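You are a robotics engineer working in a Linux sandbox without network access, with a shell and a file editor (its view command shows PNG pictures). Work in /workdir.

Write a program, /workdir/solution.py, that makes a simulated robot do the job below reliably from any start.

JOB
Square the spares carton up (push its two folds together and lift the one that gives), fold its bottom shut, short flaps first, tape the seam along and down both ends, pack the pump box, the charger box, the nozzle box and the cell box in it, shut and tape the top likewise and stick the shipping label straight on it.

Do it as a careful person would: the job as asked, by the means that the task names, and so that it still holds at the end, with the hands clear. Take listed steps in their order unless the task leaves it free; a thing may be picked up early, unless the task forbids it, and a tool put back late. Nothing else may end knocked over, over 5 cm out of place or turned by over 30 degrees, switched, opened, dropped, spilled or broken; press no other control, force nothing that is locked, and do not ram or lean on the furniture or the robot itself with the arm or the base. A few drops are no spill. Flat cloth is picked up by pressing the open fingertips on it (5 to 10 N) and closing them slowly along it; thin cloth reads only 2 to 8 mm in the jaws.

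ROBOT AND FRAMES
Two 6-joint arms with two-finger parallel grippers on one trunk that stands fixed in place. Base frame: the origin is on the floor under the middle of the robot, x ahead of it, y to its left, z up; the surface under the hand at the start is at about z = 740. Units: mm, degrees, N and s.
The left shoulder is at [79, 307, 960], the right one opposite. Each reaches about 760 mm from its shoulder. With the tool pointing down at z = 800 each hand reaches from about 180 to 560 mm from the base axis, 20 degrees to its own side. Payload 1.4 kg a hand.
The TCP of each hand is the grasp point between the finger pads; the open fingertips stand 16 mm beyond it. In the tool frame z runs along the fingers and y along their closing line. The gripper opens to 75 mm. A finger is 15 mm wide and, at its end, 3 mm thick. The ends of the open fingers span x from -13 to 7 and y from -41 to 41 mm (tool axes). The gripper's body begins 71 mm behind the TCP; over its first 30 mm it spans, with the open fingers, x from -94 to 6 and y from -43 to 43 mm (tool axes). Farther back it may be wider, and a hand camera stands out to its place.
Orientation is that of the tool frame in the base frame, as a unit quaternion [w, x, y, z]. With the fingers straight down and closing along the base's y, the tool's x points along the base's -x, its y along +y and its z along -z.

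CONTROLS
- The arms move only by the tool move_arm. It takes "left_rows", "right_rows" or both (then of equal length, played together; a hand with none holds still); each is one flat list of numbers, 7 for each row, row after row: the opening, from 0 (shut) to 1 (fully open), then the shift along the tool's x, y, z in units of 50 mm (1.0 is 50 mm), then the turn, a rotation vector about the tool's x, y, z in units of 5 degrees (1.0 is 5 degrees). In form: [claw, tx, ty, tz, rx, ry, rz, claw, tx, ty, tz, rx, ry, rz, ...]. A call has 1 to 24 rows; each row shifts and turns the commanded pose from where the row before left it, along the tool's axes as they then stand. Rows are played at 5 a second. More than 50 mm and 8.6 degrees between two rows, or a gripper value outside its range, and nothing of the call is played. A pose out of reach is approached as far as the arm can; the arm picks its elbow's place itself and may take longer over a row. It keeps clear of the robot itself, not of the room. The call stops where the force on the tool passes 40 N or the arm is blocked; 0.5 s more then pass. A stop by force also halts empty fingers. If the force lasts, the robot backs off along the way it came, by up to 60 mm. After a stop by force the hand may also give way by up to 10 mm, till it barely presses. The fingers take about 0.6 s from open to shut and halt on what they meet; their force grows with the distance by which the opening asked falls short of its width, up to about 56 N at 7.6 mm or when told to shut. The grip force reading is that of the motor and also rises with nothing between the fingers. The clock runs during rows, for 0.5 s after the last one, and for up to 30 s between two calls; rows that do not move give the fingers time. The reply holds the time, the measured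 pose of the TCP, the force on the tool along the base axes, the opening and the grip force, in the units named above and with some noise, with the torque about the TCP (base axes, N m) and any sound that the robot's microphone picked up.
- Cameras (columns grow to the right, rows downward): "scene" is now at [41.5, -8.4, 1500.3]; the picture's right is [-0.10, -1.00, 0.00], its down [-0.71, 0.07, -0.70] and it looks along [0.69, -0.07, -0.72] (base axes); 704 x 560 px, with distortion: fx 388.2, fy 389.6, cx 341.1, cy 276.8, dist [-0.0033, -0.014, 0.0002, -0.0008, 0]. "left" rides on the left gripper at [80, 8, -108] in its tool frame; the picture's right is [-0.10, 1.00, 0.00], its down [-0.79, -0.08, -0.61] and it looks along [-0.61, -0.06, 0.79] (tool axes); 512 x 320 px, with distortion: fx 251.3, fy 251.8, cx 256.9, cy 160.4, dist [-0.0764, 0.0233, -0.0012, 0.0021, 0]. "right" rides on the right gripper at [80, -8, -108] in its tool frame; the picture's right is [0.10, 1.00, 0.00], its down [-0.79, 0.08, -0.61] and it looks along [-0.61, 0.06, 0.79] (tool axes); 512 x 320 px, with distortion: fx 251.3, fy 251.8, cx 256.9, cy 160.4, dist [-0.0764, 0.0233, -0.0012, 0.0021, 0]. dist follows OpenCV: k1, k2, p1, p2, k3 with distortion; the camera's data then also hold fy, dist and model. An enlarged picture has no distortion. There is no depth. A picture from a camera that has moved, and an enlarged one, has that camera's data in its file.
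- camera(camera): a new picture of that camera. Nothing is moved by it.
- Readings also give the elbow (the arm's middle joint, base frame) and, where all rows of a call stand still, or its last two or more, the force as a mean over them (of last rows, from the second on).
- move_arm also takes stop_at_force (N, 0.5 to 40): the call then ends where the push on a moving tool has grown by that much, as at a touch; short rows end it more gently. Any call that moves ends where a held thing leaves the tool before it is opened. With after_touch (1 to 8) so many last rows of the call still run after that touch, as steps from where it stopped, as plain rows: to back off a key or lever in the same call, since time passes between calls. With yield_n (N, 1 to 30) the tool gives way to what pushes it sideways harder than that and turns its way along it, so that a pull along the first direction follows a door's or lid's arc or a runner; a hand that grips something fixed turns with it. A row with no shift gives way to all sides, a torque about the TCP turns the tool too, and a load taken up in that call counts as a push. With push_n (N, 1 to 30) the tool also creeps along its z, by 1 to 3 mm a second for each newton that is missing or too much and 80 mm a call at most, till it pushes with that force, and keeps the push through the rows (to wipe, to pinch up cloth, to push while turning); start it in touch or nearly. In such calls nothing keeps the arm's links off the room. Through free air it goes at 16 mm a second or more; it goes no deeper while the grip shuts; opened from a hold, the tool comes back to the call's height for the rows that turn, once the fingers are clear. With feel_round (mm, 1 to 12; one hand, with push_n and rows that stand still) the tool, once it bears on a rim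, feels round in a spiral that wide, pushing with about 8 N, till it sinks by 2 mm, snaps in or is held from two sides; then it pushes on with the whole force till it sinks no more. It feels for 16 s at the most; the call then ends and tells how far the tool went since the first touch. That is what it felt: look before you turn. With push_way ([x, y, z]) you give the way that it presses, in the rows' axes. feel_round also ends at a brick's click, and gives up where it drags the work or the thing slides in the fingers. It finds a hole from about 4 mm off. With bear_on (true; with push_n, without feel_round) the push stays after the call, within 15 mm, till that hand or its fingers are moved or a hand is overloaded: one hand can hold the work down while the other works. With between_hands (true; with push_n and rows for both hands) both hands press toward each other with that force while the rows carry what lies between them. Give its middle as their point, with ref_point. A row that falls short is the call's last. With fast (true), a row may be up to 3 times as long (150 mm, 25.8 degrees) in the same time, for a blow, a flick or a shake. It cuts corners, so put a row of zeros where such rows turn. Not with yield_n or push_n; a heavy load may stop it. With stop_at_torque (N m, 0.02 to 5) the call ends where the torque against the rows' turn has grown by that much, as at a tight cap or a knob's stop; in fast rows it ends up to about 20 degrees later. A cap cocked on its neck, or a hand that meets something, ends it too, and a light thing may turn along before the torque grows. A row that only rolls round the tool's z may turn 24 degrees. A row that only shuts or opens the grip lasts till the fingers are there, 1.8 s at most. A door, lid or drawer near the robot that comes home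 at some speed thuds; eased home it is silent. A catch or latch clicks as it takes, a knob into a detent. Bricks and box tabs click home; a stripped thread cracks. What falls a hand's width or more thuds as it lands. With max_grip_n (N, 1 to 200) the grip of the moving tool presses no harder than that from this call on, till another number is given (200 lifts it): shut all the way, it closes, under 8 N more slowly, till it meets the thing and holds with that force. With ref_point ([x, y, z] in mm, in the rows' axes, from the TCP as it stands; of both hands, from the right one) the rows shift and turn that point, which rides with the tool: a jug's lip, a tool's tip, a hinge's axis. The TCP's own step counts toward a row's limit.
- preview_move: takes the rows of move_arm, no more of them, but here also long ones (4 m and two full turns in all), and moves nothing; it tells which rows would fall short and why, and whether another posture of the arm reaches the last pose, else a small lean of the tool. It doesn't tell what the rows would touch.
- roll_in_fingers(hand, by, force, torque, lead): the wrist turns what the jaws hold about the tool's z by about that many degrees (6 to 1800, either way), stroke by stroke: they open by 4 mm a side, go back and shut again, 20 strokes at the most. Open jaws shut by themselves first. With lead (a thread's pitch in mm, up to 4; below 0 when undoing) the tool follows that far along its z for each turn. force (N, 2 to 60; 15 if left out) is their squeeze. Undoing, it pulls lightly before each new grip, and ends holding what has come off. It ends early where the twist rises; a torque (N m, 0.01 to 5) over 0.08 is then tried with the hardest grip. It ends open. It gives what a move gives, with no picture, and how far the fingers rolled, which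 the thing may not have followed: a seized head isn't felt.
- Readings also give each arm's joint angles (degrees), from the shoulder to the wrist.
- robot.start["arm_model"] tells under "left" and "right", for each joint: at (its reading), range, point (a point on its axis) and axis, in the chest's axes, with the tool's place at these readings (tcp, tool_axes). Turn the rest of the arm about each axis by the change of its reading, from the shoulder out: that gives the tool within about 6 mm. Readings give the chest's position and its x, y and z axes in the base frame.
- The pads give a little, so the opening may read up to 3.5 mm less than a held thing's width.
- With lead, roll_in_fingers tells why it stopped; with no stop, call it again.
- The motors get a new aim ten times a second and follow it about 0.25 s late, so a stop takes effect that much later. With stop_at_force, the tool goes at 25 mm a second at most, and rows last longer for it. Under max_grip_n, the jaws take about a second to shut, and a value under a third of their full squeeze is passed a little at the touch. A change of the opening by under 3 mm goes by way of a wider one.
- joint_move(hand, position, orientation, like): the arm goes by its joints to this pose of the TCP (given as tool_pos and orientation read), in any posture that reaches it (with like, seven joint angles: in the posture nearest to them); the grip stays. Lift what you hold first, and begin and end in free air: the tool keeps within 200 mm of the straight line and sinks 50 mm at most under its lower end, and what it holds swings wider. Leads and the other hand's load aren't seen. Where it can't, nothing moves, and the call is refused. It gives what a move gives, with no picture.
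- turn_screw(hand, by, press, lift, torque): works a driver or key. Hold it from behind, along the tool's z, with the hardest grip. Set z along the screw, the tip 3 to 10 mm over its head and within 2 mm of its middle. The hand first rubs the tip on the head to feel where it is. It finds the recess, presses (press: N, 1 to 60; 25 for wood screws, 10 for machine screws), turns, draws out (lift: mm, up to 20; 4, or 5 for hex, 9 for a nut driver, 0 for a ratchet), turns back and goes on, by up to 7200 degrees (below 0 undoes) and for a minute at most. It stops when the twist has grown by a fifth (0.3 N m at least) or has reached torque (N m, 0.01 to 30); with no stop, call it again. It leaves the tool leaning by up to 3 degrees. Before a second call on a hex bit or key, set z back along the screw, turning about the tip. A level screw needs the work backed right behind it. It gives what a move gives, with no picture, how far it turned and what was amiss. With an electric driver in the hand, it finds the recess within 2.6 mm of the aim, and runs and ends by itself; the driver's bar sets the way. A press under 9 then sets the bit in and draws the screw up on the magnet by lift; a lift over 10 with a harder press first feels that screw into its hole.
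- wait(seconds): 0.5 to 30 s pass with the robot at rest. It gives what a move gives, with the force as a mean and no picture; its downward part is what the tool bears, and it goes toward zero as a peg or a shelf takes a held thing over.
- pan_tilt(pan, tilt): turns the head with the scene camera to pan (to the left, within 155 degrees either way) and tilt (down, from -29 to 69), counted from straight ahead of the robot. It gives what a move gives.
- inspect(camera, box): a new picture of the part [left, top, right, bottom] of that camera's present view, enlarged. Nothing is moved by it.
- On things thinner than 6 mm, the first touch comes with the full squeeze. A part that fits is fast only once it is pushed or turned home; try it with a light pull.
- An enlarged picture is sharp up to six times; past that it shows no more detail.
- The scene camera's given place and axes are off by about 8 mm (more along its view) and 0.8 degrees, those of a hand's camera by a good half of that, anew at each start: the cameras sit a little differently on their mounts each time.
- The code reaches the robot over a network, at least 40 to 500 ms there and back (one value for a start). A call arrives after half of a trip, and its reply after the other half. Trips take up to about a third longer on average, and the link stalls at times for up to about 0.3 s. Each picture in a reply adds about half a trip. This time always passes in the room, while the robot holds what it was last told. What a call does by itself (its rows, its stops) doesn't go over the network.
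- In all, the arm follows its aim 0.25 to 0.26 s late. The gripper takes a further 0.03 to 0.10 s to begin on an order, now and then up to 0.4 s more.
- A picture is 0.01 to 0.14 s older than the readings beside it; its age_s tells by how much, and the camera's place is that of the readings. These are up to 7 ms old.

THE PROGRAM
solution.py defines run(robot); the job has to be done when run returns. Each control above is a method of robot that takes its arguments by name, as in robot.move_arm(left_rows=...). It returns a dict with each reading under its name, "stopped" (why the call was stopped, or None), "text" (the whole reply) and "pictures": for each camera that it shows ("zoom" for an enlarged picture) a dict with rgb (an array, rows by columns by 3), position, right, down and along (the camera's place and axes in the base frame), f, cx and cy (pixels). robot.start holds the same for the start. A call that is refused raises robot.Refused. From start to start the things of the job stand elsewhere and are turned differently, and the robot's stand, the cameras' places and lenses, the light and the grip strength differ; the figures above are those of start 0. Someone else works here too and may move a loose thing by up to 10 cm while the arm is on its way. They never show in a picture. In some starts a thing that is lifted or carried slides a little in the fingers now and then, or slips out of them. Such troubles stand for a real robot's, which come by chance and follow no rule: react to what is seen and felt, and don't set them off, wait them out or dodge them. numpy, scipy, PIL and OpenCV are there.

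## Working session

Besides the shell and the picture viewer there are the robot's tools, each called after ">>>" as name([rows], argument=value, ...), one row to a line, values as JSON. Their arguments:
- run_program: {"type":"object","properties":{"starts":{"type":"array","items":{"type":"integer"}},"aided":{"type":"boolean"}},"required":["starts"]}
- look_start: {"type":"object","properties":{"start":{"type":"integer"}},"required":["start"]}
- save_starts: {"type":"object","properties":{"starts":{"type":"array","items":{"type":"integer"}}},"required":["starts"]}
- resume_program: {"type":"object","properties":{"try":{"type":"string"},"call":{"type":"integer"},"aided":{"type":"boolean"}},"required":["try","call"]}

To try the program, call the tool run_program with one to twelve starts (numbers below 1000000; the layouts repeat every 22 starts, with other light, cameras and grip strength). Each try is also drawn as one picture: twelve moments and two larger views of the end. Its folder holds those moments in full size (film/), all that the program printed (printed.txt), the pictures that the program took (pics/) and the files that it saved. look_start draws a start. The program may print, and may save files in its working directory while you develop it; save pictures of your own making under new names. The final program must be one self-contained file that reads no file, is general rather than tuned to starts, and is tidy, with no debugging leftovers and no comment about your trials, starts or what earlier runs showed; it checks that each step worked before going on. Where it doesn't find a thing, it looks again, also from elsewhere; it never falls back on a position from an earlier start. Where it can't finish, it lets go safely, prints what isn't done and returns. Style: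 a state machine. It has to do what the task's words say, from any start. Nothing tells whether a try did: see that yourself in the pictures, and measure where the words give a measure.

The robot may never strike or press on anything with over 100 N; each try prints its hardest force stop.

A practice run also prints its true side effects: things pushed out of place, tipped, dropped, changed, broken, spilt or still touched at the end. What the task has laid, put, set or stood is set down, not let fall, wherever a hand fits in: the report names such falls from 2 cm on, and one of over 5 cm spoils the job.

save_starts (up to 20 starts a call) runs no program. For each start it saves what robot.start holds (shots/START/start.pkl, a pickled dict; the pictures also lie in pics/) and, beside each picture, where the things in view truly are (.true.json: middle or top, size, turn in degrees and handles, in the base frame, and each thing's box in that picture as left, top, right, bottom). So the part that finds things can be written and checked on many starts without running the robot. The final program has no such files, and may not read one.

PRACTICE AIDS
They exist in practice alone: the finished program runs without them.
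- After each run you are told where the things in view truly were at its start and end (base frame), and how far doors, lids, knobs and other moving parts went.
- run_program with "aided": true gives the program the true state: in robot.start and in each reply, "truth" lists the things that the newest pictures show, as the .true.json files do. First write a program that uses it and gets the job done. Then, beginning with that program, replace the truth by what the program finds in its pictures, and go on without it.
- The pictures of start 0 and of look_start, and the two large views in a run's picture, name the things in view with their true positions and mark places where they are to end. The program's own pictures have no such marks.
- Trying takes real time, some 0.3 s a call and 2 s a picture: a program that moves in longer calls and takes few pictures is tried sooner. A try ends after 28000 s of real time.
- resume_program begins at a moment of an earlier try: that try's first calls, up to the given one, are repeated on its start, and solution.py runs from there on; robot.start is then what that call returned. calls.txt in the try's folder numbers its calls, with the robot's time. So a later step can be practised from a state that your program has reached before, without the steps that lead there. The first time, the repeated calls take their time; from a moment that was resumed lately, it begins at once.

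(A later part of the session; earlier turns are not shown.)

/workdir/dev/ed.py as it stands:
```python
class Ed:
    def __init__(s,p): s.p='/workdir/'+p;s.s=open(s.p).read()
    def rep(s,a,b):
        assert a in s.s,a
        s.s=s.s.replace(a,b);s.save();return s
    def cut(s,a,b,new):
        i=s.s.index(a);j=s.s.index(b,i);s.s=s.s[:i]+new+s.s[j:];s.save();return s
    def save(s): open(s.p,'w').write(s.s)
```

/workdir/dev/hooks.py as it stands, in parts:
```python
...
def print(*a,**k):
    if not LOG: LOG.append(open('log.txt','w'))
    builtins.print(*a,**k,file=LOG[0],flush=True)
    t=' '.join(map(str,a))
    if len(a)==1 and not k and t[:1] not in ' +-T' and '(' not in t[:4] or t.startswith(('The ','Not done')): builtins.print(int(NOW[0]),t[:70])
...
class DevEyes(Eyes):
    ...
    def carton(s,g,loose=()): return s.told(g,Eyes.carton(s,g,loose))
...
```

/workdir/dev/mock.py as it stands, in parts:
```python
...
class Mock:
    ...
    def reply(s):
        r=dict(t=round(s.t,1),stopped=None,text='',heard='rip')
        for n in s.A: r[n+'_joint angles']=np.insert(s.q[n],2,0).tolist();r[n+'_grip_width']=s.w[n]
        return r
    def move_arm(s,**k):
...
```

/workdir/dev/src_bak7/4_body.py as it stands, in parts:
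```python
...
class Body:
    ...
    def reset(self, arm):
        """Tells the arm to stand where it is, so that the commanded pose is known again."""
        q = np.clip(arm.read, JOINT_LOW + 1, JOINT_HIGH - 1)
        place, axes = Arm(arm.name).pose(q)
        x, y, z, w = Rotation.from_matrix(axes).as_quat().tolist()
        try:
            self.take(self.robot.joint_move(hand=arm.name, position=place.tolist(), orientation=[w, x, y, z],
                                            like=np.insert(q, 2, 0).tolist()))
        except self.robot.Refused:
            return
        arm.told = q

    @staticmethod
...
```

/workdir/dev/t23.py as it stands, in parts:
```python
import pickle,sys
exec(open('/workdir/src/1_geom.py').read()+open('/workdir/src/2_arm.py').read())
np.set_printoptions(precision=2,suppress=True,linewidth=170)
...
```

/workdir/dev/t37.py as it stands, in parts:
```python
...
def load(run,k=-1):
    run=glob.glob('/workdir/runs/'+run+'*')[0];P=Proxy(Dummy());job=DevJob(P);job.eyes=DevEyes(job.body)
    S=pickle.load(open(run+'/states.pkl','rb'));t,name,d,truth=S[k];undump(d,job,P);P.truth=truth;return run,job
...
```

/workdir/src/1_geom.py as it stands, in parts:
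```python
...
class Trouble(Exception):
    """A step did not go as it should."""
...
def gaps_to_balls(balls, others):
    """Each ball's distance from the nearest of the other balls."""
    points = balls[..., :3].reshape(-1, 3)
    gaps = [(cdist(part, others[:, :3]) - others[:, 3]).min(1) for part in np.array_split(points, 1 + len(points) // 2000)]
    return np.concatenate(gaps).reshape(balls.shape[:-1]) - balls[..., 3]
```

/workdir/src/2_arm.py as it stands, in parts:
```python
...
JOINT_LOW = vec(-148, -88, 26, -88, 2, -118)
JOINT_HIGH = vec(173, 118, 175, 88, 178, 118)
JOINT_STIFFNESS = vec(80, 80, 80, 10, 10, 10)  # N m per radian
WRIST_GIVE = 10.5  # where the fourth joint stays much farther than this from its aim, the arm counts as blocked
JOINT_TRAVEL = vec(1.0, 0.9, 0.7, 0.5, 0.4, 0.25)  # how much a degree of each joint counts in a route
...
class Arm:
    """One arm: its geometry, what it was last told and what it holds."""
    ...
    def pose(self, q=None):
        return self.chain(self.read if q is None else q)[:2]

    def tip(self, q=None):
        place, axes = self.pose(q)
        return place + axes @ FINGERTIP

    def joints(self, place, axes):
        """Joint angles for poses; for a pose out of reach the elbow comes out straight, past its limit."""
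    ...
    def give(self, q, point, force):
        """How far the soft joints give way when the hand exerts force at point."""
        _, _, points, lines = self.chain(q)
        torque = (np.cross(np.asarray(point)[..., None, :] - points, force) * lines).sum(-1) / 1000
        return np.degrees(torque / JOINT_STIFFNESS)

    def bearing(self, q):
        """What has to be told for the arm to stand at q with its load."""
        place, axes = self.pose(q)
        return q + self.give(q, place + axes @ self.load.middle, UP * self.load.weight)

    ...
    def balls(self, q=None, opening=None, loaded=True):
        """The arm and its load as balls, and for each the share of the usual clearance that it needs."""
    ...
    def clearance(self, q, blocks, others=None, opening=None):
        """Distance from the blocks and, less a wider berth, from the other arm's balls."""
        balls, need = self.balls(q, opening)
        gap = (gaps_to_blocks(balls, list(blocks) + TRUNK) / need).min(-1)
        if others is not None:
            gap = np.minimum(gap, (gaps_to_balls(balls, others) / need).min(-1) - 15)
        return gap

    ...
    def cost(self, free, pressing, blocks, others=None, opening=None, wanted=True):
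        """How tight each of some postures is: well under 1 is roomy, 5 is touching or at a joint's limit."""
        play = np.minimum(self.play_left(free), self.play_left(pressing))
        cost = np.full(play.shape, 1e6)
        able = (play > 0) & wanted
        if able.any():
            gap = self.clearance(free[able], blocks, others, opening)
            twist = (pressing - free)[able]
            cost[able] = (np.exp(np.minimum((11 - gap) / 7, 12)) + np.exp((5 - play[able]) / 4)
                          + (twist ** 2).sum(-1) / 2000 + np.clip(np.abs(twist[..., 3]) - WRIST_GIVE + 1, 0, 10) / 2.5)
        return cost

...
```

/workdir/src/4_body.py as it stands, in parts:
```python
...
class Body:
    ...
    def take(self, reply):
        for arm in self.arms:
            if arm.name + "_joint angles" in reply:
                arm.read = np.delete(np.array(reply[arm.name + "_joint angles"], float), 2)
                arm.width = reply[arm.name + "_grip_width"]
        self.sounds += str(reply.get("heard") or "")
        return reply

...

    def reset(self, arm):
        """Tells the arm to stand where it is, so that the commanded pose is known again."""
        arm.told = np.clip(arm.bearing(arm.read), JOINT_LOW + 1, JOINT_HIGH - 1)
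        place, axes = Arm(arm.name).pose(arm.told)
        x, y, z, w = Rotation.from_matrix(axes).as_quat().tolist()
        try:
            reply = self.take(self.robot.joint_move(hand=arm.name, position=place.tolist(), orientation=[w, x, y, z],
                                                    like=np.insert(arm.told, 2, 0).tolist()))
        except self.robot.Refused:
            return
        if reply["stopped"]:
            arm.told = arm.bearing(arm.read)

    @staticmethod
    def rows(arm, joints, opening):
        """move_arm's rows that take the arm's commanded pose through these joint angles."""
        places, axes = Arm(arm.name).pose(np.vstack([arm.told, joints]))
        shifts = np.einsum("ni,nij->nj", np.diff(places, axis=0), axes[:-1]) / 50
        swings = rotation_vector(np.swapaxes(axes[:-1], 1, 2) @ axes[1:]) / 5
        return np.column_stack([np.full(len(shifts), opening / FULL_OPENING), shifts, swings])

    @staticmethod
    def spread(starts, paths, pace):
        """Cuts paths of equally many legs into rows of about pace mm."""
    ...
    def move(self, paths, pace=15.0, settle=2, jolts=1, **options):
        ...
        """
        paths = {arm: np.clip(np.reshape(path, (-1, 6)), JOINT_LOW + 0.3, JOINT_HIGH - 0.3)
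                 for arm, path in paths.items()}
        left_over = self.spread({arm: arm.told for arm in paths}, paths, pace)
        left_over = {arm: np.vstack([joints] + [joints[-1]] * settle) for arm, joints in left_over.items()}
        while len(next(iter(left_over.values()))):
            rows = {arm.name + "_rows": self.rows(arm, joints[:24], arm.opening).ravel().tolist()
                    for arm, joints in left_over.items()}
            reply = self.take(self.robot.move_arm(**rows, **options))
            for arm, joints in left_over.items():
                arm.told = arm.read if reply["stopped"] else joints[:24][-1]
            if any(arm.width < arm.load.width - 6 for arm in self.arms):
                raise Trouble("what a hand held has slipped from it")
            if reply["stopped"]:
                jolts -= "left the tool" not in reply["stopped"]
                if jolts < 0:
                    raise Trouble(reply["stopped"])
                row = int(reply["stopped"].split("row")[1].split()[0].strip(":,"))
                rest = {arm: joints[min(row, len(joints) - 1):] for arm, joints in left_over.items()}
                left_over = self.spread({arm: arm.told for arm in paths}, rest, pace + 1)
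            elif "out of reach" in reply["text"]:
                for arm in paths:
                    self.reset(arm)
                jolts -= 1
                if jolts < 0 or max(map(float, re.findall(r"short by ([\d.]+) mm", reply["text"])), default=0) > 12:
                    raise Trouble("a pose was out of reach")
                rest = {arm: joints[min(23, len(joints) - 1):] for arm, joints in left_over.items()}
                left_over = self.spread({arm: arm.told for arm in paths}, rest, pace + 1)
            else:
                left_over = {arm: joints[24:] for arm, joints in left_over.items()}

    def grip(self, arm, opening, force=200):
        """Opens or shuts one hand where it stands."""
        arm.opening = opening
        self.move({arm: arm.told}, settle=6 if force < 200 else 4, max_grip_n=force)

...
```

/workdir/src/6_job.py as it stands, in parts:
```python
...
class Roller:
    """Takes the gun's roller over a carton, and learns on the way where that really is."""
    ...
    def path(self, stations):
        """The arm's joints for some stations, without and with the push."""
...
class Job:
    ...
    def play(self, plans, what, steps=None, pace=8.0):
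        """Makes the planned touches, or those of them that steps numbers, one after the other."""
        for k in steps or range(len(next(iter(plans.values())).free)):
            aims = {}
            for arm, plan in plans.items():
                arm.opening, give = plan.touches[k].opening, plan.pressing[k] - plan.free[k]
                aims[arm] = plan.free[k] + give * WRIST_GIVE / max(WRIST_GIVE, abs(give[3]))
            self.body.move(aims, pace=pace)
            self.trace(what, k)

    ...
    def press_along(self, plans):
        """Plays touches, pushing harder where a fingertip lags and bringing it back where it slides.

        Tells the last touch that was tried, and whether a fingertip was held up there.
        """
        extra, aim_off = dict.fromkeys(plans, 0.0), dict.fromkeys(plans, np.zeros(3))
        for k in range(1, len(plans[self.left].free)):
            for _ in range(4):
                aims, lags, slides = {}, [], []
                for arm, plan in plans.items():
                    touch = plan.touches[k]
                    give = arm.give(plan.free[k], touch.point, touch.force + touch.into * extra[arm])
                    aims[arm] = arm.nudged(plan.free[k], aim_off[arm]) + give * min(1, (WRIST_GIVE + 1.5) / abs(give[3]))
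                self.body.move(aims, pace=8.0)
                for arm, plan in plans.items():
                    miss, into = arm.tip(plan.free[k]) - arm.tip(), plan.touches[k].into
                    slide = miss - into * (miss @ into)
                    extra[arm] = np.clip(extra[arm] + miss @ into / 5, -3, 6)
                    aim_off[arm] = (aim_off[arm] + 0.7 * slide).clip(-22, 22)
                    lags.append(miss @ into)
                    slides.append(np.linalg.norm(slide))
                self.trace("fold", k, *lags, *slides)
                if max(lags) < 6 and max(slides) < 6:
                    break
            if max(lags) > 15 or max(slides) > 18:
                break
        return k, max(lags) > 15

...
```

```bash
cd /workdir; export OMP_NUM_THREADS=1 OPENBLAS_NUM_THREADS=1; python3 - <<'E'
import sys;sys.path.insert(0,'dev')
from ed import Ed
e=Ed('src/4_body.py')
e.rep('''    def reset(self, arm):
        """Tells the arm to stand where it is, so that the commanded pose is known again."""
        arm.told = np.clip(arm.bearing(arm.read), JOINT_LOW + 1, JOINT_HIGH - 1)
        place, axes = Arm(arm.name).pose(arm.told)
''','''    def reset(self, arm, q=None):
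        """Tells the arm outright to stand where it is, or at q nearby, so that the commanded pose is known again."""
        q = np.clip(arm.bearing(arm.read) if q is None else q, JOINT_LOW + 1, JOINT_HIGH - 1)
        place, axes = Arm(arm.name).pose(q)
''')
e.rep('''                                                    like=np.insert(arm.told, 2, 0).tolist()))
        except self.robot.Refused:
            return
        if reply["stopped"]:
            arm.told = arm.bearing(arm.read)
''','''                                                    like=np.insert(q, 2, 0).tolist()))
        except self.robot.Refused:
            return
        arm.told = arm.bearing(arm.read) if reply["stopped"] else q
''')
e.cut('''            reply = self.take(self.robot.move_arm(**rows, **options))''','''    def grip(self''','''            reply = self.take(self.robot.move_arm(**rows, **options))
            stopped, aims = reply["stopped"] or "", {arm: joints[:24][-1] for arm, joints in left_over.items()}
            astray = stopped or "out of reach" in reply["text"]
            # A wrist whose zero is far off counts as blocked although it has arrived.
            arrived = "blocked" in stopped and all(np.abs(arm.read - aims[arm]).max() < WRIST_GIVE for arm in aims)
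            for arm, aim in aims.items():
                arm.told = arm.bearing(arm.read) if stopped else aim
                if astray:
                    self.reset(arm, aim if arrived else None)
            if any(arm.width < arm.load.width - 6 for arm in self.arms):
                raise Trouble("what a hand held has slipped from it")
            if arrived or not astray:
                left_over = {arm: joints[24:] for arm, joints in left_over.items()}
                continue
            jolts -= "left the tool" not in stopped
            if jolts < 0 or max(map(float, re.findall(r"short by ([\\d.]+) mm", reply["text"])), default=0) > 12:
                raise Trouble(stopped or "a pose was out of reach")
            row = max(map(int, re.findall(r"in row (\\d+)", stopped)), default=23)
            rest = {arm: joints[min(row, len(joints) - 1):] for arm, joints in left_over.items()}
            left_over = self.spread({arm: arm.told for arm in paths}, rest, pace + 1)

''')
e=Ed('src/2_arm.py')
e.rep('''WRIST_GIVE = 10.5  # where the fourth joint stays much farther than this from its aim, the arm counts as blocked''',
'''WRIST_GIVE = 11.0  # where the fourth joint truly stays much farther than this from its aim, the arm counts as blocked''')
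e.rep('''    def bearing(self, q):''','''    def wrist_room(self, give):
        """How far the fourth joint may give way in the direction of give."""
        return np.clip(WRIST_GIVE + np.sign(give[..., 3]) * self.offsets[3], 4, WRIST_GIVE)

    def bearing(self, q):''')
e.rep('''np.clip(np.abs(twist[..., 3]) - WRIST_GIVE + 1, 0, 10) / 2.5)''','''np.clip(np.abs(twist[..., 3]) - self.wrist_room(twist) + 1, 0, 10) / 2.5)''')
e=Ed('src/6_job.py')
e.rep('''give * WRIST_GIVE / max(WRIST_GIVE, abs(give[3]))''','''give / max(1, abs(give[3]) / arm.wrist_room(give))''')
e.rep('''give * min(1, (WRIST_GIVE + 1.5) / abs(give[3]))''','''give / max(1, abs(give[3]) / (arm.wrist_room(give) + 1.5))''')
E
sed -n '/def move/,/def grip/p' src/4_body.py; grep -h -B1 -A1 "left the tool" runs/095_start{4,16,5}/log.txt | cut -c1-150 | head -60
```

```text
    def move(self, paths, pace=15.0, settle=2, jolts=1, **options):
        """Plays joint paths, one for each arm named, together; then stands still for settle rows.

        It goes on after as many stops by force as jolts says.
        """
        paths = {arm: np.clip(np.reshape(path, (-1, 6)), JOINT_LOW + 0.3, JOINT_HIGH - 0.3)
                 for arm, path in paths.items()}
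        left_over = self.spread({arm: arm.told for arm in paths}, paths, pace)
        left_over = {arm: np.vstack([joints] + [joints[-1]] * settle) for arm, joints in left_over.items()}
        while len(next(iter(left_over.values()))):
            rows = {arm.name + "_rows": self.rows(arm, joints[:24], arm.opening).ravel().tolist()
                    for arm, joints in left_over.items()}
            reply = self.take(self.robot.move_arm(**rows, **options))
            stopped, aims = reply["stopped"] or "", {arm: joints[:24][-1] for arm, joints in left_over.items()}
            astray = stopped or "out of reach" in reply["text"]
            # A wrist whose zero is far off counts as blocked although it has arrived.
            arrived = "blocked" in stopped and all(np.abs(arm.read - aims[arm]).max() < WRIST_GIVE for arm in aims)
            for arm, aim in aims.items():
                arm.told = arm.bearing(arm.read) if stopped else aim
                if astray:
                    self.reset(arm, aim if arrived else None)
            if any(arm.width < arm.load.width - 6 for arm in self.arms):
                raise Trouble("what a hand held has slipped from it")
            if arrived or not astray:
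                left_over = {arm: joints[24:] for arm, joints in left_over.items()}
                continue
            jolts -= "left the tool" not in stopped
            if jolts < 0 or max(map(float, re.findall(r"short by ([\d.]+) mm", reply["text"])), default=0) > 12:
                raise Trouble(stopped or "a pose was out of reach")
            row = max(map(int, re.findall(r"in row (\d+)", stopped)), default=23)
            rest = {arm: joints[min(row, len(joints) - 1):] for arm, joints in left_over.items()}
            left_over = self.spread({arm: arm.told for arm in paths}, rest, pace + 1)

    def grip(self, arm, opening, force=200):
  plan crease l 0.12 (-51,54)-(-51,54)
  !! stop 728.9 stopped in row 3 (left hand): the held thing left the tool; the commanded p [4.5, -4.4, -0.2] [-0.2, -0.7, -0.2]
== crease_short 750
--
  plan crease r 0.11 (56,54)-(56,54)
  !! stop 769.5 stopped in row 3 (right hand): the held thing left the tool; the commanded  [0.2, 0.0, 0.6] [-0.2, -0.1, 0.6]
  !! stop 772.7 stopped in row 3 (right hand): the held thing left the tool; the commanded  [0.4, -0.5, 0.4] [0.5, 0.8, -0.6]
  !! stop 774.3 stopped in row 2 (right hand): the held thing left the tool; the commanded  [0.0, -0.1, 0.9] [1.5, 0.2, 1.1]
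  !! stop 775.8 stopped in row 2 (right hand): the held thing left the tool; the commanded  [-0.4, -0.3, -0.9] [-0.8, 0.4, -0.5]
  !! stop 777.4 stopped in row 2 (right hand): the held thing left the tool; the commanded  [0.4, 0.7, 0.3] [0.0, 1.3, -0.3]
== crease_short 795
--
  plan crease r 0.11 (56,54)-(56,54)
  !! stop 2547.9 stopped in row 3 (right hand): the held thing left the tool; the commanded  [-0.6, -0.1, -0.2] [-0.2, 2.2, -1.2]
  !! stop 2548.9 stopped in row 1 (right hand): the held thing left the tool; the commanded  [0.4, -0.2, 1.2] [2.0, -0.6, -0.6]
== crease_short 2567
--
  plan crease r 0.12 (58,54)-(58,54)
  !! stop 690.8 stopped in row 3 (right hand): the held thing left the tool; the commanded  [-0.1, -0.2, -0.1] [-0.6, 1.2, 0.4]
  !! stop 691.8 stopped in row 2 (right hand): the held thing left the tool; the commanded  [0.5, 0.1, -0.8] [3.4, -2.3, 2.6]
== crease_short 710
--
red[548 -600 12] fetch_gun: what a hand held has slipped from it
  !! stop 839.3 stopped (right hand): the held thing left the tool; the commanded pose is n [-0.1, 0.4, 0.4] [-0.1, -0.2, -0.8]
== fetch_gun 845
--
  plan crease l 0.11 (-55,54)-(-55,54)
  !! stop 1912.8 stopped in row 3 (left hand): the held thing left the tool; the commanded p [2.0, -2.4, 0.4] [0.4, 0.2, -1.1]
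  !! stop 1913.8 stopped in row 2 (left hand): the held thing left the tool; the commanded p [-0.8, 0.2, 0.1] [-0.7, 0.7, 1.0]
  !! stop 1914.7 stopped in row 1 (left hand): the held thing left the tool; the commanded p [-1.8, 1.9, -0.1] [-0.1, -0.4, 0.6]
== crease_short 1936
--
  plan crease r 0.11 (53,54)-(53,54)
  !! stop 1954.8 stopped in row 3 (right hand): the held thing left the tool; the commanded  [1.1, 0.7, -0.4] [0.1, -0.7, 0.9]
== crease_short 1972
--
  plan crease r 0.11 (58,54)-(58,54)
  !! stop 661.8 stopped in row 3 (right hand): the held thing left the tool; the commanded  [0.7, 0.3, -0.3] [5.3, -0.8, 0.7]
== crease_short 679
--
  plan crease l 0.12 (-51,54)-(-51,54)
  !! stop 1739.7 stopped in row 3 (left hand): the held thing left the tool; the commanded p [5.6, -4.8, -0.2] [-0.1, 0.0, -0.1]
  !! stop 1740.7 stopped in row 2 (left hand): the held thing left the tool; the commanded p [-1.9, 1.8, 0.0] [-0.2, -0.1, 0.9]
== crease_short 1761
--
  plan crease r 0.11 (56,54)-(56,54)
  !! stop 1779.2 stopped in row 3 (right hand): the held thing left the tool; the commanded  [0.0, 0.0, -1.2] [-0.8, 0.7, 1.6]
== crease_short 1796
```

```bash
cd /workdir; export OMP_NUM_THREADS=1 OPENBLAS_NUM_THREADS=1; python3 - <<'E'
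import sys;sys.path.insert(0,'dev')
from ed import Ed
e=Ed('src/4_body.py')
e.cut('''    def reset(self, arm, q=None):''','''    @staticmethod
    def rows(''','''    def reset(self, arm, aim=None):
        """Tells the arm outright to stand where it is, or at aim nearby, so that the commanded pose is known again."""
        for _ in range(3):
            q = np.clip(arm.bearing(arm.read) if aim is None else aim, JOINT_LOW + 1, JOINT_HIGH - 1)
            place, axes = Arm(arm.name).pose(q)
            x, y, z, w = Rotation.from_matrix(axes).as_quat().tolist()
            try:
                reply = self.take(self.robot.joint_move(hand=arm.name, position=place.tolist(), orientation=[w, x, y, z],
                                                        like=np.insert(q, 2, 0).tolist()))
            except self.robot.Refused:
                return
            arm.told = arm.bearing(arm.read) if reply["stopped"] else q
            if not reply["stopped"]:
                return

''')
e.rep("all(np.abs(arm.read - aims[arm]).max() < WRIST_GIVE for arm in aims)","all(np.abs(arm.read - aims[arm]).max() < WRIST_GIVE + 1 for arm in aims)")
e=Ed('src/2_arm.py')
e.rep('''WRIST_GIVE = 11.0  # where the fourth joint truly stays much farther than this from its aim, the arm counts as blocked''',
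'''WRIST_GIVE = 10.5  # how far a push may twist the fourth joint
BLOCKED_AT = 14.3  # where that joint truly stays so far from its aim, the arm counts as blocked''')
e.rep('''    def wrist_room(self, give):''','''    def wrist_room(self, give, most=WRIST_GIVE):''')
e.rep('''np.clip(WRIST_GIVE + np.sign(give[..., 3]) * self.offsets[3], 4, WRIST_GIVE)''','''np.clip(BLOCKED_AT - 1 + np.sign(give[..., 3]) * self.offsets[3], 4, most)''')
e=Ed('src/6_job.py')
e.rep('''(arm.wrist_room(give) + 1.5))''','''arm.wrist_room(give, 12))''')
E
python3 dev/build.py at=095_start19:tape:0 UNTIL=pack RECOVER=4; grep -n "== tape" -A75 runs/095_start20/log.txt | cut -c1-150 | grep -v "^[0-9]*-    roll -1" | head -60
```

```text
resume 095_start19 call 445 917.3 917.3
93:red(-3 5 2) == tape 850
94-  see carton [ 411.1 -217.6] yaw 36.5 l 87 r 91 f 54 n 52 err [-5 -1  0 -2  0  0  0]
95-  gun seen-model roller [ 2.6 -1.2  0.6] rot [-0.3  0.9  0.3] true-seen [1.2 1.4 4.8]
96-  plan hold l 0.04 (-53,47)-(-53,47)
97-  see carton [ 414.4 -214.7] yaw 33.7 l 87 r 91 f 90 n 90 err [-1  3 -3 -3  0  0  0]
109-    roll -80 11 0 0 -8 | 4 -98 9 | F [-0.7  1.1 -5.8] sh 0 -0 -3 | ao -1 4 2 rip [346.0, -270.0, 876.0] y-5
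110-    roll -50 11 0 0 -8 | 1 -65 9 | F [-0.7  1.2 -5.7] sh 0 -0 -2 | ao -1 10 2 rip [346.0, -270.0, 876.0] y-5
111-  plan  l 0.56 (-107,33)-(-107,33)
113-    roll 20 11 5 0 -8 | 2 21 9 | F [-2.4  0.9 -4.8] sh 0 -0 -2 | ao -3 12 2 rip [343.0, -272.0, 876.0] y-5
114-    roll 55 11 15 0 -8 | -1 58 9 | F [-2.5  1.2 -4.9] sh 0 -0 -2 | ao -2 10 2 rip [343.0, -272.0, 876.0] y-5
115-    roll 85 11 29 0 -8 | -4 88 9 | F [-1.9  1.4 -5.9] sh 0 -0 -2 | ao 0 9 2 rip, rip [344.0, -271.0, 876.0] y-5
116-    roll 105 11 41 0 -7 | -4 104 9 | F [-2.1  2.1 -5.4] sh 0 -0 -2 | ao 2 9 2 rip [345.0, -271.0, 876.0] y-5
117-    roll 110 17 45 0 0 | 2 116 13 | F [-2.9  2.2  2.1] sh 0 -0 -2 | ao 1 6 4  [345.0, -271.0, 876.0] y-5
118-    roll 143 15 50 0 0 | -13 123 20 | F [ 4.7 -2.3 -1.8] sh 0 -0 -2 | ao 7 12 0  [345.0, -270.0, 876.0] y-5
119-    roll 144 -13 53 0 0 | -8 132 4 | F [ 11.5 -10.   -6.9] sh 0 -0 -2 | ao 11 18 -6  [345.0, -270.0, 876.0] y-5
120-    roll 132 -13 53 -5 0 | -7 127 5 | F [ 12.7 -17.6  -9.9] sh 0 -4 -2 | ao 14 18 -12  [347.0, -269.0, 876.0] y-5
121-    roll 132 -13 53 -5 0 | -2 126 5 | F [ 13.7 -18.9 -12.2] sh 0 -6 -2 | ao 16 18 -18  [349.0, -267.0, 876.0] y-5
122-    roll 132 -32 53 -5 0 | 7 126 3 | F [ 14.9 -21.7 -19.5] sh 0 -6 -2 | ao 12 18 -24  [355.0, -264.0, 876.0] y-5
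123-tape: the gun is held up
124-== put_gun_down 972
125-  missing ['carton']
126-  see carton [ 428.4 -256.1] yaw 32.9 l 87 r 91 f 90 n 90 err [-4 -1 -1 -4  1  0  0]
127-== check_tape 987
128-  see carton [ 428.9 -256.7] yaw 33.0 l 87 r 91 f 96 n 96 err [-3 -1 -1 -4  1  6  6]
129-  tape [ 1.  1.  1.  1. -1.]
130-the seam is not taped all along
131-== fold_long 987
132-  see carton [ 428.8 -256.7] yaw 33.0 l 87 r 91 f 96 n 96 err [-3 -1 -1 -4  1  6  6]
133-== fetch_gun 987
134:red(-4 5 2) == tape 1004
135-  see carton [ 429.4 -257.1] yaw 32.8 l 87 r 91 f 95 n 96 err [-3 -2 -1 -4  1  5  6]
136-  gun seen-model roller [ 7.2 -4.8 -1.3] rot [-1.9 -0.3  0.8] true-seen [2.4 0.4 6.9]
137-  plan hold l 0.07 (-57,47)-(-57,47)
138-  see carton [ 427.6 -255.9] yaw 33.8 l 87 r 91 f 90 n 90 err [-7 -2  0 -3  1  0  0]
150-    roll -80 11 0 0 -8 | 3 -99 2 | F [ 0.5  0.7 -7.6] sh 0 -0 -9 | ao -0 4 -2 rip [363.0, -303.0, 876.0] y-5
151-    roll -50 11 0 0 -8 | 2 -66 2 | F [ 0.1  0.9 -7.4] sh 0 -0 -9 | ao -1 10 -2 rip [363.0, -303.0, 876.0] y-5
152-  plan  l 0.91 (-112,21)-(-112,21)
154-    roll 20 11 5 0 -8 | -1 23 3 | F [ 0.5  0.4 -8.1] sh 0 -0 -8 | ao -2 12 -2 rip [361.0, -304.0, 876.0] y-5
155-    roll 55 11 15 0 -8 | 1 59 4 | F [-0.4  0.5 -7.2] sh 0 -0 -8 | ao -2 10 -2 rip, rip [361.0, -304.0, 876.0] y-5
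156-    roll 85 11 29 0 -8 | -1 91 4 | F [ 0.1  0.2 -7.9] sh 0 -0 -8 | ao -2 7 -2 rip [361.0, -304.0, 876.0] y-5
157-    roll 105 11 41 0 -7 | -1 107 6 | F [-0.8  0.8 -6.5] sh 0 -0 -7 | ao -1 6 -2 rip [361.0, -304.0, 876.0] y-5
158-    roll 110 17 45 0 0 | -1 114 11 | F [ 0.2 -0.1 -0.6] sh 0 -0 -7 | ao -1 4 -3  [361.0, -304.0, 876.0] y-5
159-    roll 143 15 50 0 0 | -1 146 6 | F [-0.5  0.5  0.4] sh 0 -0 -7 | ao -0 3 -2  [361.0, -304.0, 876.0] y-5
160-    roll 144 -13 53 0 0 | -1 145 -19 | F [-0.  -0.  -0.5] sh 0 -0 -7 | ao 0 2 -2  [361.0, -304.0, 876.0] y-5
161-    roll 132 -13 53 -5 0 | -7 125 -15 | F [ 3.4 -7.5 -2.9] sh 0 -6 -7 | ao 4 2 -5 rip [361.0, -304.0, 876.0] y-5
162-    roll 132 -13 53 -5 0 | 1 124 -20 | F [ 1.5 -6.1 -1.4] sh 0 -7 -7 | ao 3 2 -5  [361.0, -304.0, 876.0] y-5
163-    roll 132 -32 53 -5 0 | 3 124 -38 | F [ 0.9 -5.8 -1.3] sh 0 -8 -7 | ao 2 2 -6 rip [361.0, -304.0, 876.0] y-5
164-    roll 132 -50 53 -5 0 | 2 124 -57 | F [ 0.5 -5.5 -1.1] sh 0 -8 -7 | ao 1 2 -6 rip [361.0, -304.0, 876.0] y-5
165-    roll 133 -50 45 -4 0 | 1 125 -59 | F [ 0.2 -4.  -1. ] sh 0 -8 -7 | ao 0 2 -5  [361.0, -304.0, 876.0] y-5
166-    roll 135 -50 35 -3 0 | 3 129 -58 | F [-0.4 -2.7 -0.2] sh 0 -7 -7 | ao -1 2 -4 snap [361.0, -304.0, 876.0] y-5
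167-    roll 138 -50 25 -2 0 | 10 134 -52 | F [-1.5 -1.3 -0. ] sh 0 -7 -7 | ao -6 2 -7  [362.0, -304.0, 876.0] y-5
168-    roll 150 -44 30 0 0 | -3 146 -54 | F [ 1.  -0.6 -1.4] sh 0 -7 -7 | ao -4 1 -5  [362.0, -304.0, 876.0] y-5
169-    roll 170 0 30 0 0 | -3 163 -10 | F [ 0.1 -0.1 -0.4] sh 0 -7 -7 | ao -3 1 -4  [362.0, -304.0, 876.0] y-5
170-    roll 160 60 20 0 0 | 2 153 54 | F [-0.3  0.1 -0.4] sh 0 -7 -7 | ao -4 1 -5  [362.0, -304.0, 876.0] y-5
171-== put_gun_down 1117
172-== check_tape 1147
173-  see carton [ 430.9 -256.7] yaw 32.8 l 87 r 91 f 95 n 96 err [-3 -1 -1 -3  1  5  6]
174-  tape [1. 1. 1. 1. 1.]
175-== lay_down 1147
176-  see carton [ 430.4 -255.9] yaw 32.9 l 90 r 90 f 90 n 90 err [-3  0 -1  0  0  0  0]
```

>>> resume_program(try="095_start19", call=445, aided=true)

```text
start 19: the program ran to its end; ended at 1391 s after 213 calls; force stops 1, the hardest at 40 N; side effects: none; picture: runs/099_start19/film.png
truly, at the start (base frame, mm): spares carton middle [425.0, -200.0, 742.0], turned -90.0 degrees; pump box middle [318.0, 107.0, 757.0], turned 148.0 degrees; spares carton inside top [380.0, -200.0, 828.0], turned -90.0 degrees; charger box middle [556.0, -24.0, 757.0], turned -179.0 degrees; nozzle box middle [468.0, -1.0, 754.0], turned -90.0 degrees; cell box middle [390.0, 12.0, 751.0], turned -95.0 degrees; shipping label middle [665.0, 10.0, 815.0], turned -90.0 degrees; spares carton front bottom flap middle [331.0, -200.0, 742.0], turned to 0.0 degrees (shut 90.0, open 0.0); spares carton left bottom flap middle [335.0, -165.0, 749.0], turned to 0.0 degrees (shut 90.0, open 0.0); spares carton left wall middle [425.0, -165.0, 749.0], turned to 2.0 degrees (shut 90.0, open 0.0); spares carton back bottom flap middle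 [331.0, -370.0, 752.0], turned to 0.0 degrees (shut 90.0, open 0.0); spares carton back wall middle [425.0, -370.0, 752.0], turned to 178.0 degrees (shut 90.0, open 0.0); spares carton left top flap middle [515.0, -165.0, 749.0], turned to 0.0 degrees (shut 90.0, open 0.0); spares carton front top flap middle [519.0, -200.0, 742.0], turned to 0.0 degrees (shut 90.0, open 0.0); spares carton back top flap middle [519.0, -370.0, 752.0], turned to 0.0 degrees (shut 90.0, open 0.0); folded teal t-shirt middle [307.0, 346.0, 769.0], turned -89.0 degrees
truly, at the end (base frame, mm): spares carton middle [475.0, -199.0, 792.0], turned -88.0 degrees; pump box middle [318.0, 107.0, 757.0], turned 148.0 degrees; spares carton inside top [389.0, -202.0, 748.0], turned -88.0 degrees; charger box middle [556.0, -24.0, 757.0], turned -179.0 degrees; nozzle box middle [468.0, -1.0, 754.0], turned -90.0 degrees; cell box middle [390.0, 12.0, 751.0], turned -95.0 degrees; shipping label middle [665.0, 10.0, 815.0], turned -90.0 degrees; spares carton right top flap middle [393.0, -324.0, 882.0], turned to -0.0 degrees (shut 90.0, open 0.0); spares carton right wall middle [393.0, -324.0, 792.0], turned to 90.1 degrees (shut 90.0, open 0.0); folded teal t-shirt middle [307.0, 346.0, 769.0], turned -89.0 degrees; red tape gun middle [524.0, -624.0, 769.0], turned 30.0 degrees; folded teal t-shirt middle [315.0, 337.0, 749.0], turned -91.0 degrees; spares carton back top flap middle [302.0, -205.0, 886.0], turned to 0.7 degrees (shut 90.0, open 0.0); spares carton right bottom flap middle [392.0, -281.0, 746.0], turned to 90.0 degrees (shut 90.0, open 0.0)
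truly, parts that move: spares carton front bottom flap turns from 90 (shut) to 0 (open) degrees: 0 at the start, 0 to 90.5 on the way, 90.3 at the end; spares carton left bottom flap turns from 90 (shut) to 0 (open) degrees: 0 at the start, 0 to 96.2 on the way, 93.1 at the end; spares carton left wall turns from 90 (shut) to 0 (open) degrees: 2 at the start, 2 to 90.1 on the way, 90.1 at the end; spares carton back bottom flap turns from 90 (shut) to 0 (open) degrees: 0 at the start, 0 to 90.5 on the way, 90 at the end; spares carton back wall turns from 90 (shut) to 0 (open) degrees: 178 at the start, 89.9 to 178 on the way, 89.9 at the end; spares carton left top flap turns from 90 (shut) to 0 (open) degrees: 0 at the start, 0 to 0 on the way, -0 at the end; spares carton front top flap turns from 90 (shut) to 0 (open) degrees: 0 at the start, 0 to 3.4 on the way, 1 at the end; spares carton back top flap turns from 90 (shut) to 0 (open) degrees: 0 at the start, -1.3 to 2.1 on the way, 0.7 at the end
1020 tape: the gun is held up
1068 the seam is not taped all along
1193 tape: the gun is held up
```

```bash
cd /workdir; cat runs/099_start19/log.txt | cut -c1-160 | head -70
```

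```text
resume 917.3 919.9 tape
== tape 919   see carton [ 381.4 -199.4] yaw 33.3 l 93 r 90 f 51 n 51 err [-18   1  -1  -3  -2  -2  -1]
  !! stop 932.1 stopped in row 7 (right hand): the arm was blocked; the commanded pose is n [-0.3, 0.0, -0.1] [-0.3, -0.9, -3.2]
  gun seen-model roller [4.2 3.6 0.1] rot [0.6 0.3 1. ] true-seen [13.6 -6.6 -1.2]
  plan hold l 0.03 (-57,54)-(-57,54)
  see carton [ 380.1 -200. ] yaw 33.2 l 93 r 90 f 90 n 90 err [-19   1  -1  -3  -2   0   0]
    roll -160 -50 -25 0 0 | 1 -156 -45 | F [ 0.1  0.1 -0.8] sh 0 0 0 | ao -0 -2 -2  [327.0, -249.0, 876.0] y-5
    roll -160 -50 -25 0 0 | 0 -157 -48 | F [-0.4 -0.1 -0.6] sh 0 0 0 | ao -1 -3 -3  [327.0, -249.0, 876.0] y-5
    roll -132 -50 -25 5 0 | -2 -125 -49 | F [ 0.8  4.8 -0.6] sh 0 5 0 | ao 1 -3 -4 rip [327.0, -249.0, 876.0] y-5
    roll -132 -50 -25 5 0 | 0 -125 -51 | F [ 0.2  5.  -0.6] sh 0 7 0 | ao 1 -3 -3  [327.0, -249.0, 876.0] y-5
    roll -132 -33 -25 5 0 | 0 -124 -37 | F [-1.1  4.6  0.5] sh 0 7 0 | ao 1 -3 -1  [327.0, -249.0, 876.0] y-5
    roll -132 -16 -25 5 0 | -1 -124 -20 | F [-0.1  4.6  0.8] sh 0 7 0 | ao 1 -3 0 rip [327.0, -249.0, 876.0] y-5
    roll -140 -6 -25 0 0 | 2 -134 -4 | F [-1.  -0.2 -0.3] sh 0 7 0 | ao -0 -3 -1  [327.0, -249.0, 876.0] y-5
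    roll -140 21 -22 0 0 | -2 -132 19 | F [ 0.3 -0.4  0.2] sh 0 7 0 | ao 1 -3 0  [327.0, -249.0, 876.0] y-5
    roll -108 23 -8 0 0 | 3 -102 25 | F [-0.6 -0.2 -0.2] sh 0 7 0 | ao -0 -2 -1  [327.0, -249.0, 876.0] y-5
    roll -108 11 0 0 -5 | -0 -100 12 | F [ 0.7 -0.2 -5.9] sh 0 7 1 | ao -0 -3 -1 rip [326.0, -249.0, 876.0] y-5
    roll -108 11 0 0 -8 | -2 -101 11 | F [ 0.7 -0.  -7.9] sh 0 7 0 | ao 1 -3 -1  [326.0, -249.0, 876.0] y-5
    roll -80 11 0 0 -8 | -1 -89 11 | F [ 1.2  0.8 -7.9] sh 0 7 -0 | ao 1 3 -1 rip [326.0, -249.0, 876.0] y-5
    roll -50 11 0 0 -8 | 2 -56 11 | F [ 0.7  1.1 -7.3] sh 0 7 -0 | ao 0 9 -1 rip [326.0, -249.0, 876.0] y-5
  plan  l 0.82 (-112,21)-(-112,21)
    roll -15 11 0 0 -8 | 3 -11 12 | F [-0.2  0.8 -7.1] sh 0 7 0 | ao -1 11 -1 rip [324.0, -251.0, 876.0] y-5
    roll 20 11 5 0 -8 | -1 30 10 | F [-0.3  0.6 -6.9] sh 0 7 -0 | ao -1 10 -1 rip [324.0, -251.0, 876.0] y-5
    roll 55 11 15 0 -8 | -1 66 11 | F [-0.1  0.4 -7.4] sh 0 7 -0 | ao -1 8 -1 rip [324.0, -251.0, 876.0] y-5
    roll 85 11 29 0 -8 | -0 98 12 | F [ 0.4 -0.  -8.1] sh 0 7 -0 | ao -0 5 -1 rip [324.0, -250.0, 876.0] y-5
    roll 105 11 41 0 -7 | -0 113 12 | F [-1.7  1.1 -6.4] sh 0 7 0 | ao -0 5 -1 rip [325.0, -250.0, 876.0] y-5
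    roll 110 17 45 0 0 | -4 116 17 | F [1.4 0.3 0.8] sh 0 7 0 | ao 2 6 -1  [325.0, -250.0, 876.0] y-5
    roll 143 15 50 0 0 | -0 149 15 | F [-0.6  1.2  1.3] sh 0 7 0 | ao 2 6 -0  [325.0, -250.0, 876.0] y-5
    roll 144 -13 53 0 0 | -0 152 -9 | F [0.9 0.5 0.5] sh 0 7 0 | ao 2 6 -2  [325.0, -250.0, 876.0] y-5
    roll 132 -13 53 -5 0 | -28 85 18 | F [1.1 1.9 1.1] sh 0 7 0 | ao 8 6 -8 snap [325.0, -250.0, 876.0] y-5
tape: the gun is held up
== put_gun_down 1053 == check_tape 1068   see carton [ 380.1 -201.2] yaw 32.8 l 93 r 90 f 97 n 91 err [-17   0  -1  -3  -3   6   0]
  tape [43.8 42.6 41.2 39.9  0.9]
the seam is not taped all along
== fold_long 1068   see carton [ 380.  -201.1] yaw 32.8 l 93 r 90 f 97 n 91 err [-17   0  -1  -3  -3   6   0]
== fetch_gun 1068 red(-19 2 2)   !! stop 1078.8 stopped in row 16 (right hand): the force on the tool passed its limit at 4 [0.7, 0.1, -0.3] [-0.6, 2.0, -1.1]
== tape 1090   see carton [ 380.5 -201.3] yaw 32.7 l 93 r 90 f 96 n 91 err [-16   0  -1  -3  -3   5   1]
  !! stop 1102.3 stopped in row 10 (right hand): the arm was blocked; the commanded pose is  [0.0, -0.3, 0.5] [0.1, -0.6, -3.4]
  gun seen-model roller [ 7.2 -0.3 -1.7] rot [-1.7 -0.5  1. ] true-seen [14.  -8.8  0.4]
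  plan hold l 0.03 (-56,54)-(-56,54)
  see carton [ 379.5 -199.8] yaw 33.2 l 93 r 90 f 90 n 90 err [-18   1  -1  -3  -3   0   0]
    roll -160 -50 -25 0 0 | -1 -154 -46 | F [ 0.8 -0.1 -0.5] sh 0 0 0 | ao 1 -3 -2  [326.0, -249.0, 876.0] y-5
    roll -160 -50 -25 0 0 | 0 -159 -49 | F [-0.1 -0.1 -0.3] sh 0 0 0 | ao 0 -3 -2  [326.0, -249.0, 876.0] y-5
    roll -132 -50 -25 5 0 | -2 -128 -49 | F [ 0.6  4.9 -0.6] sh 0 3 0 | ao 1 -3 -3 rip [326.0, -249.0, 876.0] y-5
    roll -132 -50 -25 5 0 | -0 -128 -50 | F [ 0.3  5.  -0.6] sh 0 4 0 | ao 1 -3 -3  [326.0, -249.0, 876.0] y-5
    roll -132 -33 -25 5 0 | -1 -128 -38 | F [-0.4  4.7  0.6] sh 0 4 0 | ao 1 -3 -0  [326.0, -249.0, 876.0] y-5
    roll -132 -16 -25 5 0 | -0 -128 -18 | F [-0.   4.7  0.5] sh 0 4 0 | ao 2 -3 1 rip [326.0, -249.0, 876.0] y-5
    roll -140 -6 -25 0 0 | 4 -138 -3 | F [-1.7 -0.1 -0.5] sh 0 4 0 | ao -0 -2 -1  [326.0, -249.0, 876.0] y-5
    roll -140 21 -22 0 0 | -0 -134 21 | F [-0.2 -0.6  0.2] sh 0 4 0 | ao -0 -3 -1  [326.0, -249.0, 876.0] y-5
    roll -108 23 -8 0 0 | 1 -106 22 | F [-1.1 -0.3  0.6] sh 0 4 0 | ao -1 -2 -0  [326.0, -249.0, 876.0] y-5
    roll -108 11 0 0 -5 | -1 -105 12 | F [ 0.1 -0.2 -5.5] sh 0 4 1 | ao -0 -2 -0 rip [326.0, -250.0, 876.0] y-5
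    roll -108 11 0 0 -8 | -1 -105 11 | F [ 0.1 -0.  -7.5] sh 0 4 0 | ao 0 -2 -0  [326.0, -250.0, 876.0] y-5
    roll -80 11 0 0 -8 | 1 -92 11 | F [ 0.5  0.8 -7.3] sh 0 4 0 | ao -0 4 -0 rip [326.0, -250.0, 876.0] y-5
    roll -50 11 0 0 -8 | 1 -59 11 | F [ 0.5  1.  -7.1] sh 0 4 -0 | ao -1 10 -0 rip [326.0, -250.0, 876.0] y-5
  plan  l 0.82 (-112,21)-(-112,21)
    roll -15 11 0 0 -8 | 1 -13 11 | F [ 0.4  0.7 -7.5] sh 0 4 0 | ao -1 11 -0 rip [324.0, -251.0, 876.0] y-5
    roll 20 11 5 0 -8 | -0 27 11 | F [-0.3  0.5 -7.1] sh 0 4 0 | ao -1 10 -0 rip [324.0, -251.0, 876.0] y-5
    roll 55 11 15 0 -8 | -1 65 12 | F [ 0.1  0.1 -7.6] sh 0 4 0 | ao -0 7 -0 rip [324.0, -251.0, 876.0] y-5
    roll 85 11 29 0 -8 | 0 96 13 | F [ 0.7 -0.3 -8.4] sh 0 4 1 | ao -1 3 -0 rip [325.0, -250.0, 876.0] y-5
    roll 105 11 41 0 -7 | 0 110 14 | F [-0.3  0.3 -6.9] sh 0 4 1 | ao -1 3 -0 rip [325.0, -250.0, 876.0] y-5
    roll 110 17 45 0 0 | -3 110 19 | F [-0.8  1.   0.6] sh 0 4 1 | ao 1 5 -0  [325.0, -250.0, 876.0] y-5
    roll 143 15 50 0 0 | -6 136 21 | F [ 5.2 -0.9 -0.1] sh 0 4 1 | ao 4 11 -3  [325.0, -250.0, 876.0] y-5
    roll 144 -13 53 0 0 | 2 152 -10 | F [ 1.5 -0.7 -1.2] sh 0 4 1 | ao 3 8 -4  [326.0, -250.0, 876.0] y-5
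    roll 132 -13 53 -5 0 | -6 122 -1 | F [ 0.8 -3.9 -1. ] sh 0 -7 1 | ao 7 8 -9 rip [326.0, -250.0, 876.0] y-5
    roll 132 -13 53 -5 0 | -21 74 12 | F [ 1.5 -1.6 -1.9] sh 0 -7 1 | ao 13 8 -15 snap [327.0, -251.0, 876.0] y-5
    roll 132 -32 53 -5 0 | -20 63 9 | F [-0.6 -1.9 -6. ] sh 0 -7 1 | ao 19 8 -21 rip [327.0, -251.0, 876.0] y-5
tape: the gun is held up
  !! stop 1216.0 stopped in row 24 (right hand): the arm was blocked; the commanded pose is  [0.9, 0.1, 0.8] [0.4, 0.0, -2.6]
== put_gun_down 1225 == check_tape 1240   see carton [ 382.2 -201.9] yaw 32.9 l 93 r 90 f 97 n 91 err [-17   1  -1  -3  -3   6   1]
  tape [43.6 42.5 41.5 39.8 29.8]
== lay_down 1240   see carton [ 381.5 -201.6] yaw 33.0 l 90 r 90 f 90 n 90 err [-17   1  -1  -6  -4   0   0]
```

```bash
cd /workdir; cat dev/exp_pics.py; cat > dev/exp_rollpics.py <<'E'

_rt=Roller.trace
def _rt2(s,st):
    _rt(s,st)
    if st[0]>=105:
        L,R=s.body.left,s.body.right
        g=gaps_to_balls(R.balls()[0],L.balls()[0]);i=g.argmin();ax=s.carton.axes
        print('      gap %.0f'%g.min(),i,len(g),(R.balls()[0][i,:3]-s.carton.top)@ax,'trunk %.0f'%R.clearance(R.read,[]),R.read,R.read-R.told,'L',(L.tip()-s.carton.top)@ax)
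        r=s.body.robot.r.inspect(camera='scene',box=[170,170,470,410]);cv2.imwrite('r_%07.1f.png'%s.body.robot.t,r['pictures']['zoom']['rgb'][...,::-1])
        if st[0] in (143,132):
            for c in ('left','right'):
                r=s.body.robot.r.camera(camera=c);cv2.imwrite('%s_%07.1f.png'%(c,s.body.robot.t),r['pictures'][c]['rgb'][...,::-1])
Roller.trace=_rt2
E
python3 dev/build.py at=095_start19:tape:0 UNTIL=put_gun_down RECOVER=0 x=exp_rollpics.py
```

```text
_tr=DevJob.trace
def _trace(s,*w):
    _tr(s,*w)
    if w[0]=='fold':
        print('      tips',*[a.tip() for a in s.body.arms],*[np.round(a.told-a.read) for a in s.body.arms])
        s.body.robot.inspect(camera='scene',box=[200,150,560,440])
DevJob.trace=_trace
resume 095_start19 call 445 917.3 917.3
```

>>> resume_program(try="095_start19", call=445, aided=true)

```text
start 19: the program ran to its end; ended at 1026 s after 60 calls; force stops 0; side effects: sp carton back bottom is still touched; sp gun is still touched; picture: runs/100_start19/film.png
truly, at the start (base frame, mm): spares carton middle [425.0, -200.0, 742.0], turned -90.0 degrees; pump box middle [318.0, 107.0, 757.0], turned 148.0 degrees; spares carton inside top [380.0, -200.0, 828.0], turned -90.0 degrees; charger box middle [556.0, -24.0, 757.0], turned -179.0 degrees; nozzle box middle [468.0, -1.0, 754.0], turned -90.0 degrees; cell box middle [390.0, 12.0, 751.0], turned -95.0 degrees; shipping label middle [665.0, 10.0, 815.0], turned -90.0 degrees; spares carton front bottom flap middle [331.0, -200.0, 742.0], turned to 0.0 degrees (shut 90.0, open 0.0); spares carton left bottom flap middle [335.0, -165.0, 749.0], turned to 0.0 degrees (shut 90.0, open 0.0); spares carton left wall middle [425.0, -165.0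, 749.0], turned to 2.0 degrees (shut 90.0, open 0.0); spares carton back bottom flap middle [331.0, -370.0, 752.0], turned to 0.0 degrees (shut 90.0, open 0.0); spares carton back wall middle [425.0, -370.0, 752.0], turned to 178.0 degrees (shut 90.0, open 0.0); spares carton left top flap middle [515.0, -165.0, 749.0], turned to 0.0 degrees (shut 90.0, open 0.0); spares carton front top flap middle [519.0, -200.0, 742.0], turned to 0.0 degrees (shut 90.0, open 0.0); spares carton back top flap middle [519.0, -370.0, 752.0], turned to 0.0 degrees (shut 90.0, open 0.0); folded teal t-shirt middle [307.0, 346.0, 769.0], turned -89.0 degrees
truly, at the end (base frame, mm): spares carton middle [325.0, -251.0, 876.0], turned -56.0 degrees; spares carton inside top [397.0, -202.0, 921.0], turned -56.0 degrees; charger box middle [556.0, -24.0, 757.0], turned -179.0 degrees; nozzle box middle [468.0, -1.0, 754.0], turned -90.0 degrees; cell box middle [390.0, 12.0, 751.0], turned -95.0 degrees; shipping label middle [665.0, 10.0, 815.0], turned -90.0 degrees; spares carton left bottom flap middle [353.0, -137.0, 919.0], turned to 96.2 degrees (shut 90.0, open 0.0); red tape gun middle [283.0, -41.0, 1054.0], turned -60.0 degrees; spares carton back bottom flap middle [433.0, -177.0, 927.0], turned to 90.5 degrees (shut 90.0, open 0.0); spares carton left wall middle [329.0, -101.0, 876.0], turned to 90.1 degrees (shut 90.0, open 0.0); spares carton back wall middle [469.0, -153.0, 876.0], turned to 89.9 degrees (shut 90.0, open 0.0); spares carton front bottom flap middle [361.0, -227.0, 927.0], turned to 90.4 degrees (shut 90.0, open 0.0); spares carton left top flap middle [329.0, -101.0, 786.0], turned to -0.0 degrees (shut 90.0, open 0.0); spares carton right bottom flap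 middle [441.0, -267.0, 921.0], turned to 93.0 degrees (shut 90.0, open 0.0); spares carton right wall middle [466.0, -303.0, 876.0], turned to 90.1 degrees (shut 90.0, open 0.0); spares carton front top flap middle [326.0, -250.0, 783.0], turned to 1.8 degrees (shut 90.0, open 0.0)
truly, parts that move: spares carton front bottom flap turns from 90 (shut) to 0 (open) degrees: 0 at the start, 0 to 90.5 on the way, 90.4 at the end; spares carton left bottom flap turns from 90 (shut) to 0 (open) degrees: 0 at the start, 0 to 96.2 on the way, 96.2 at the end; spares carton left wall turns from 90 (shut) to 0 (open) degrees: 2 at the start, 2 to 90.1 on the way, 90.1 at the end; spares carton back bottom flap turns from 90 (shut) to 0 (open) degrees: 0 at the start, 0 to 90.5 on the way, 90.5 at the end; spares carton back wall turns from 90 (shut) to 0 (open) degrees: 178 at the start, 89.9 to 178 on the way, 89.9 at the end; spares carton left top flap turns from 90 (shut) to 0 (open) degrees: 0 at the start, 0 to 0 on the way, -0 at the end; spares carton front top flap turns from 90 (shut) to 0 (open) degrees: 0 at the start, 0 to 3.9 on the way, 1.8 at the end; spares carton back top flap turns from 90 (shut) to 0 (open) degrees: 0 at the start, -1.7 to 2.1 on the way, 0.3 at the end
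1024 tape: the gun is held up
1024 HALT
```

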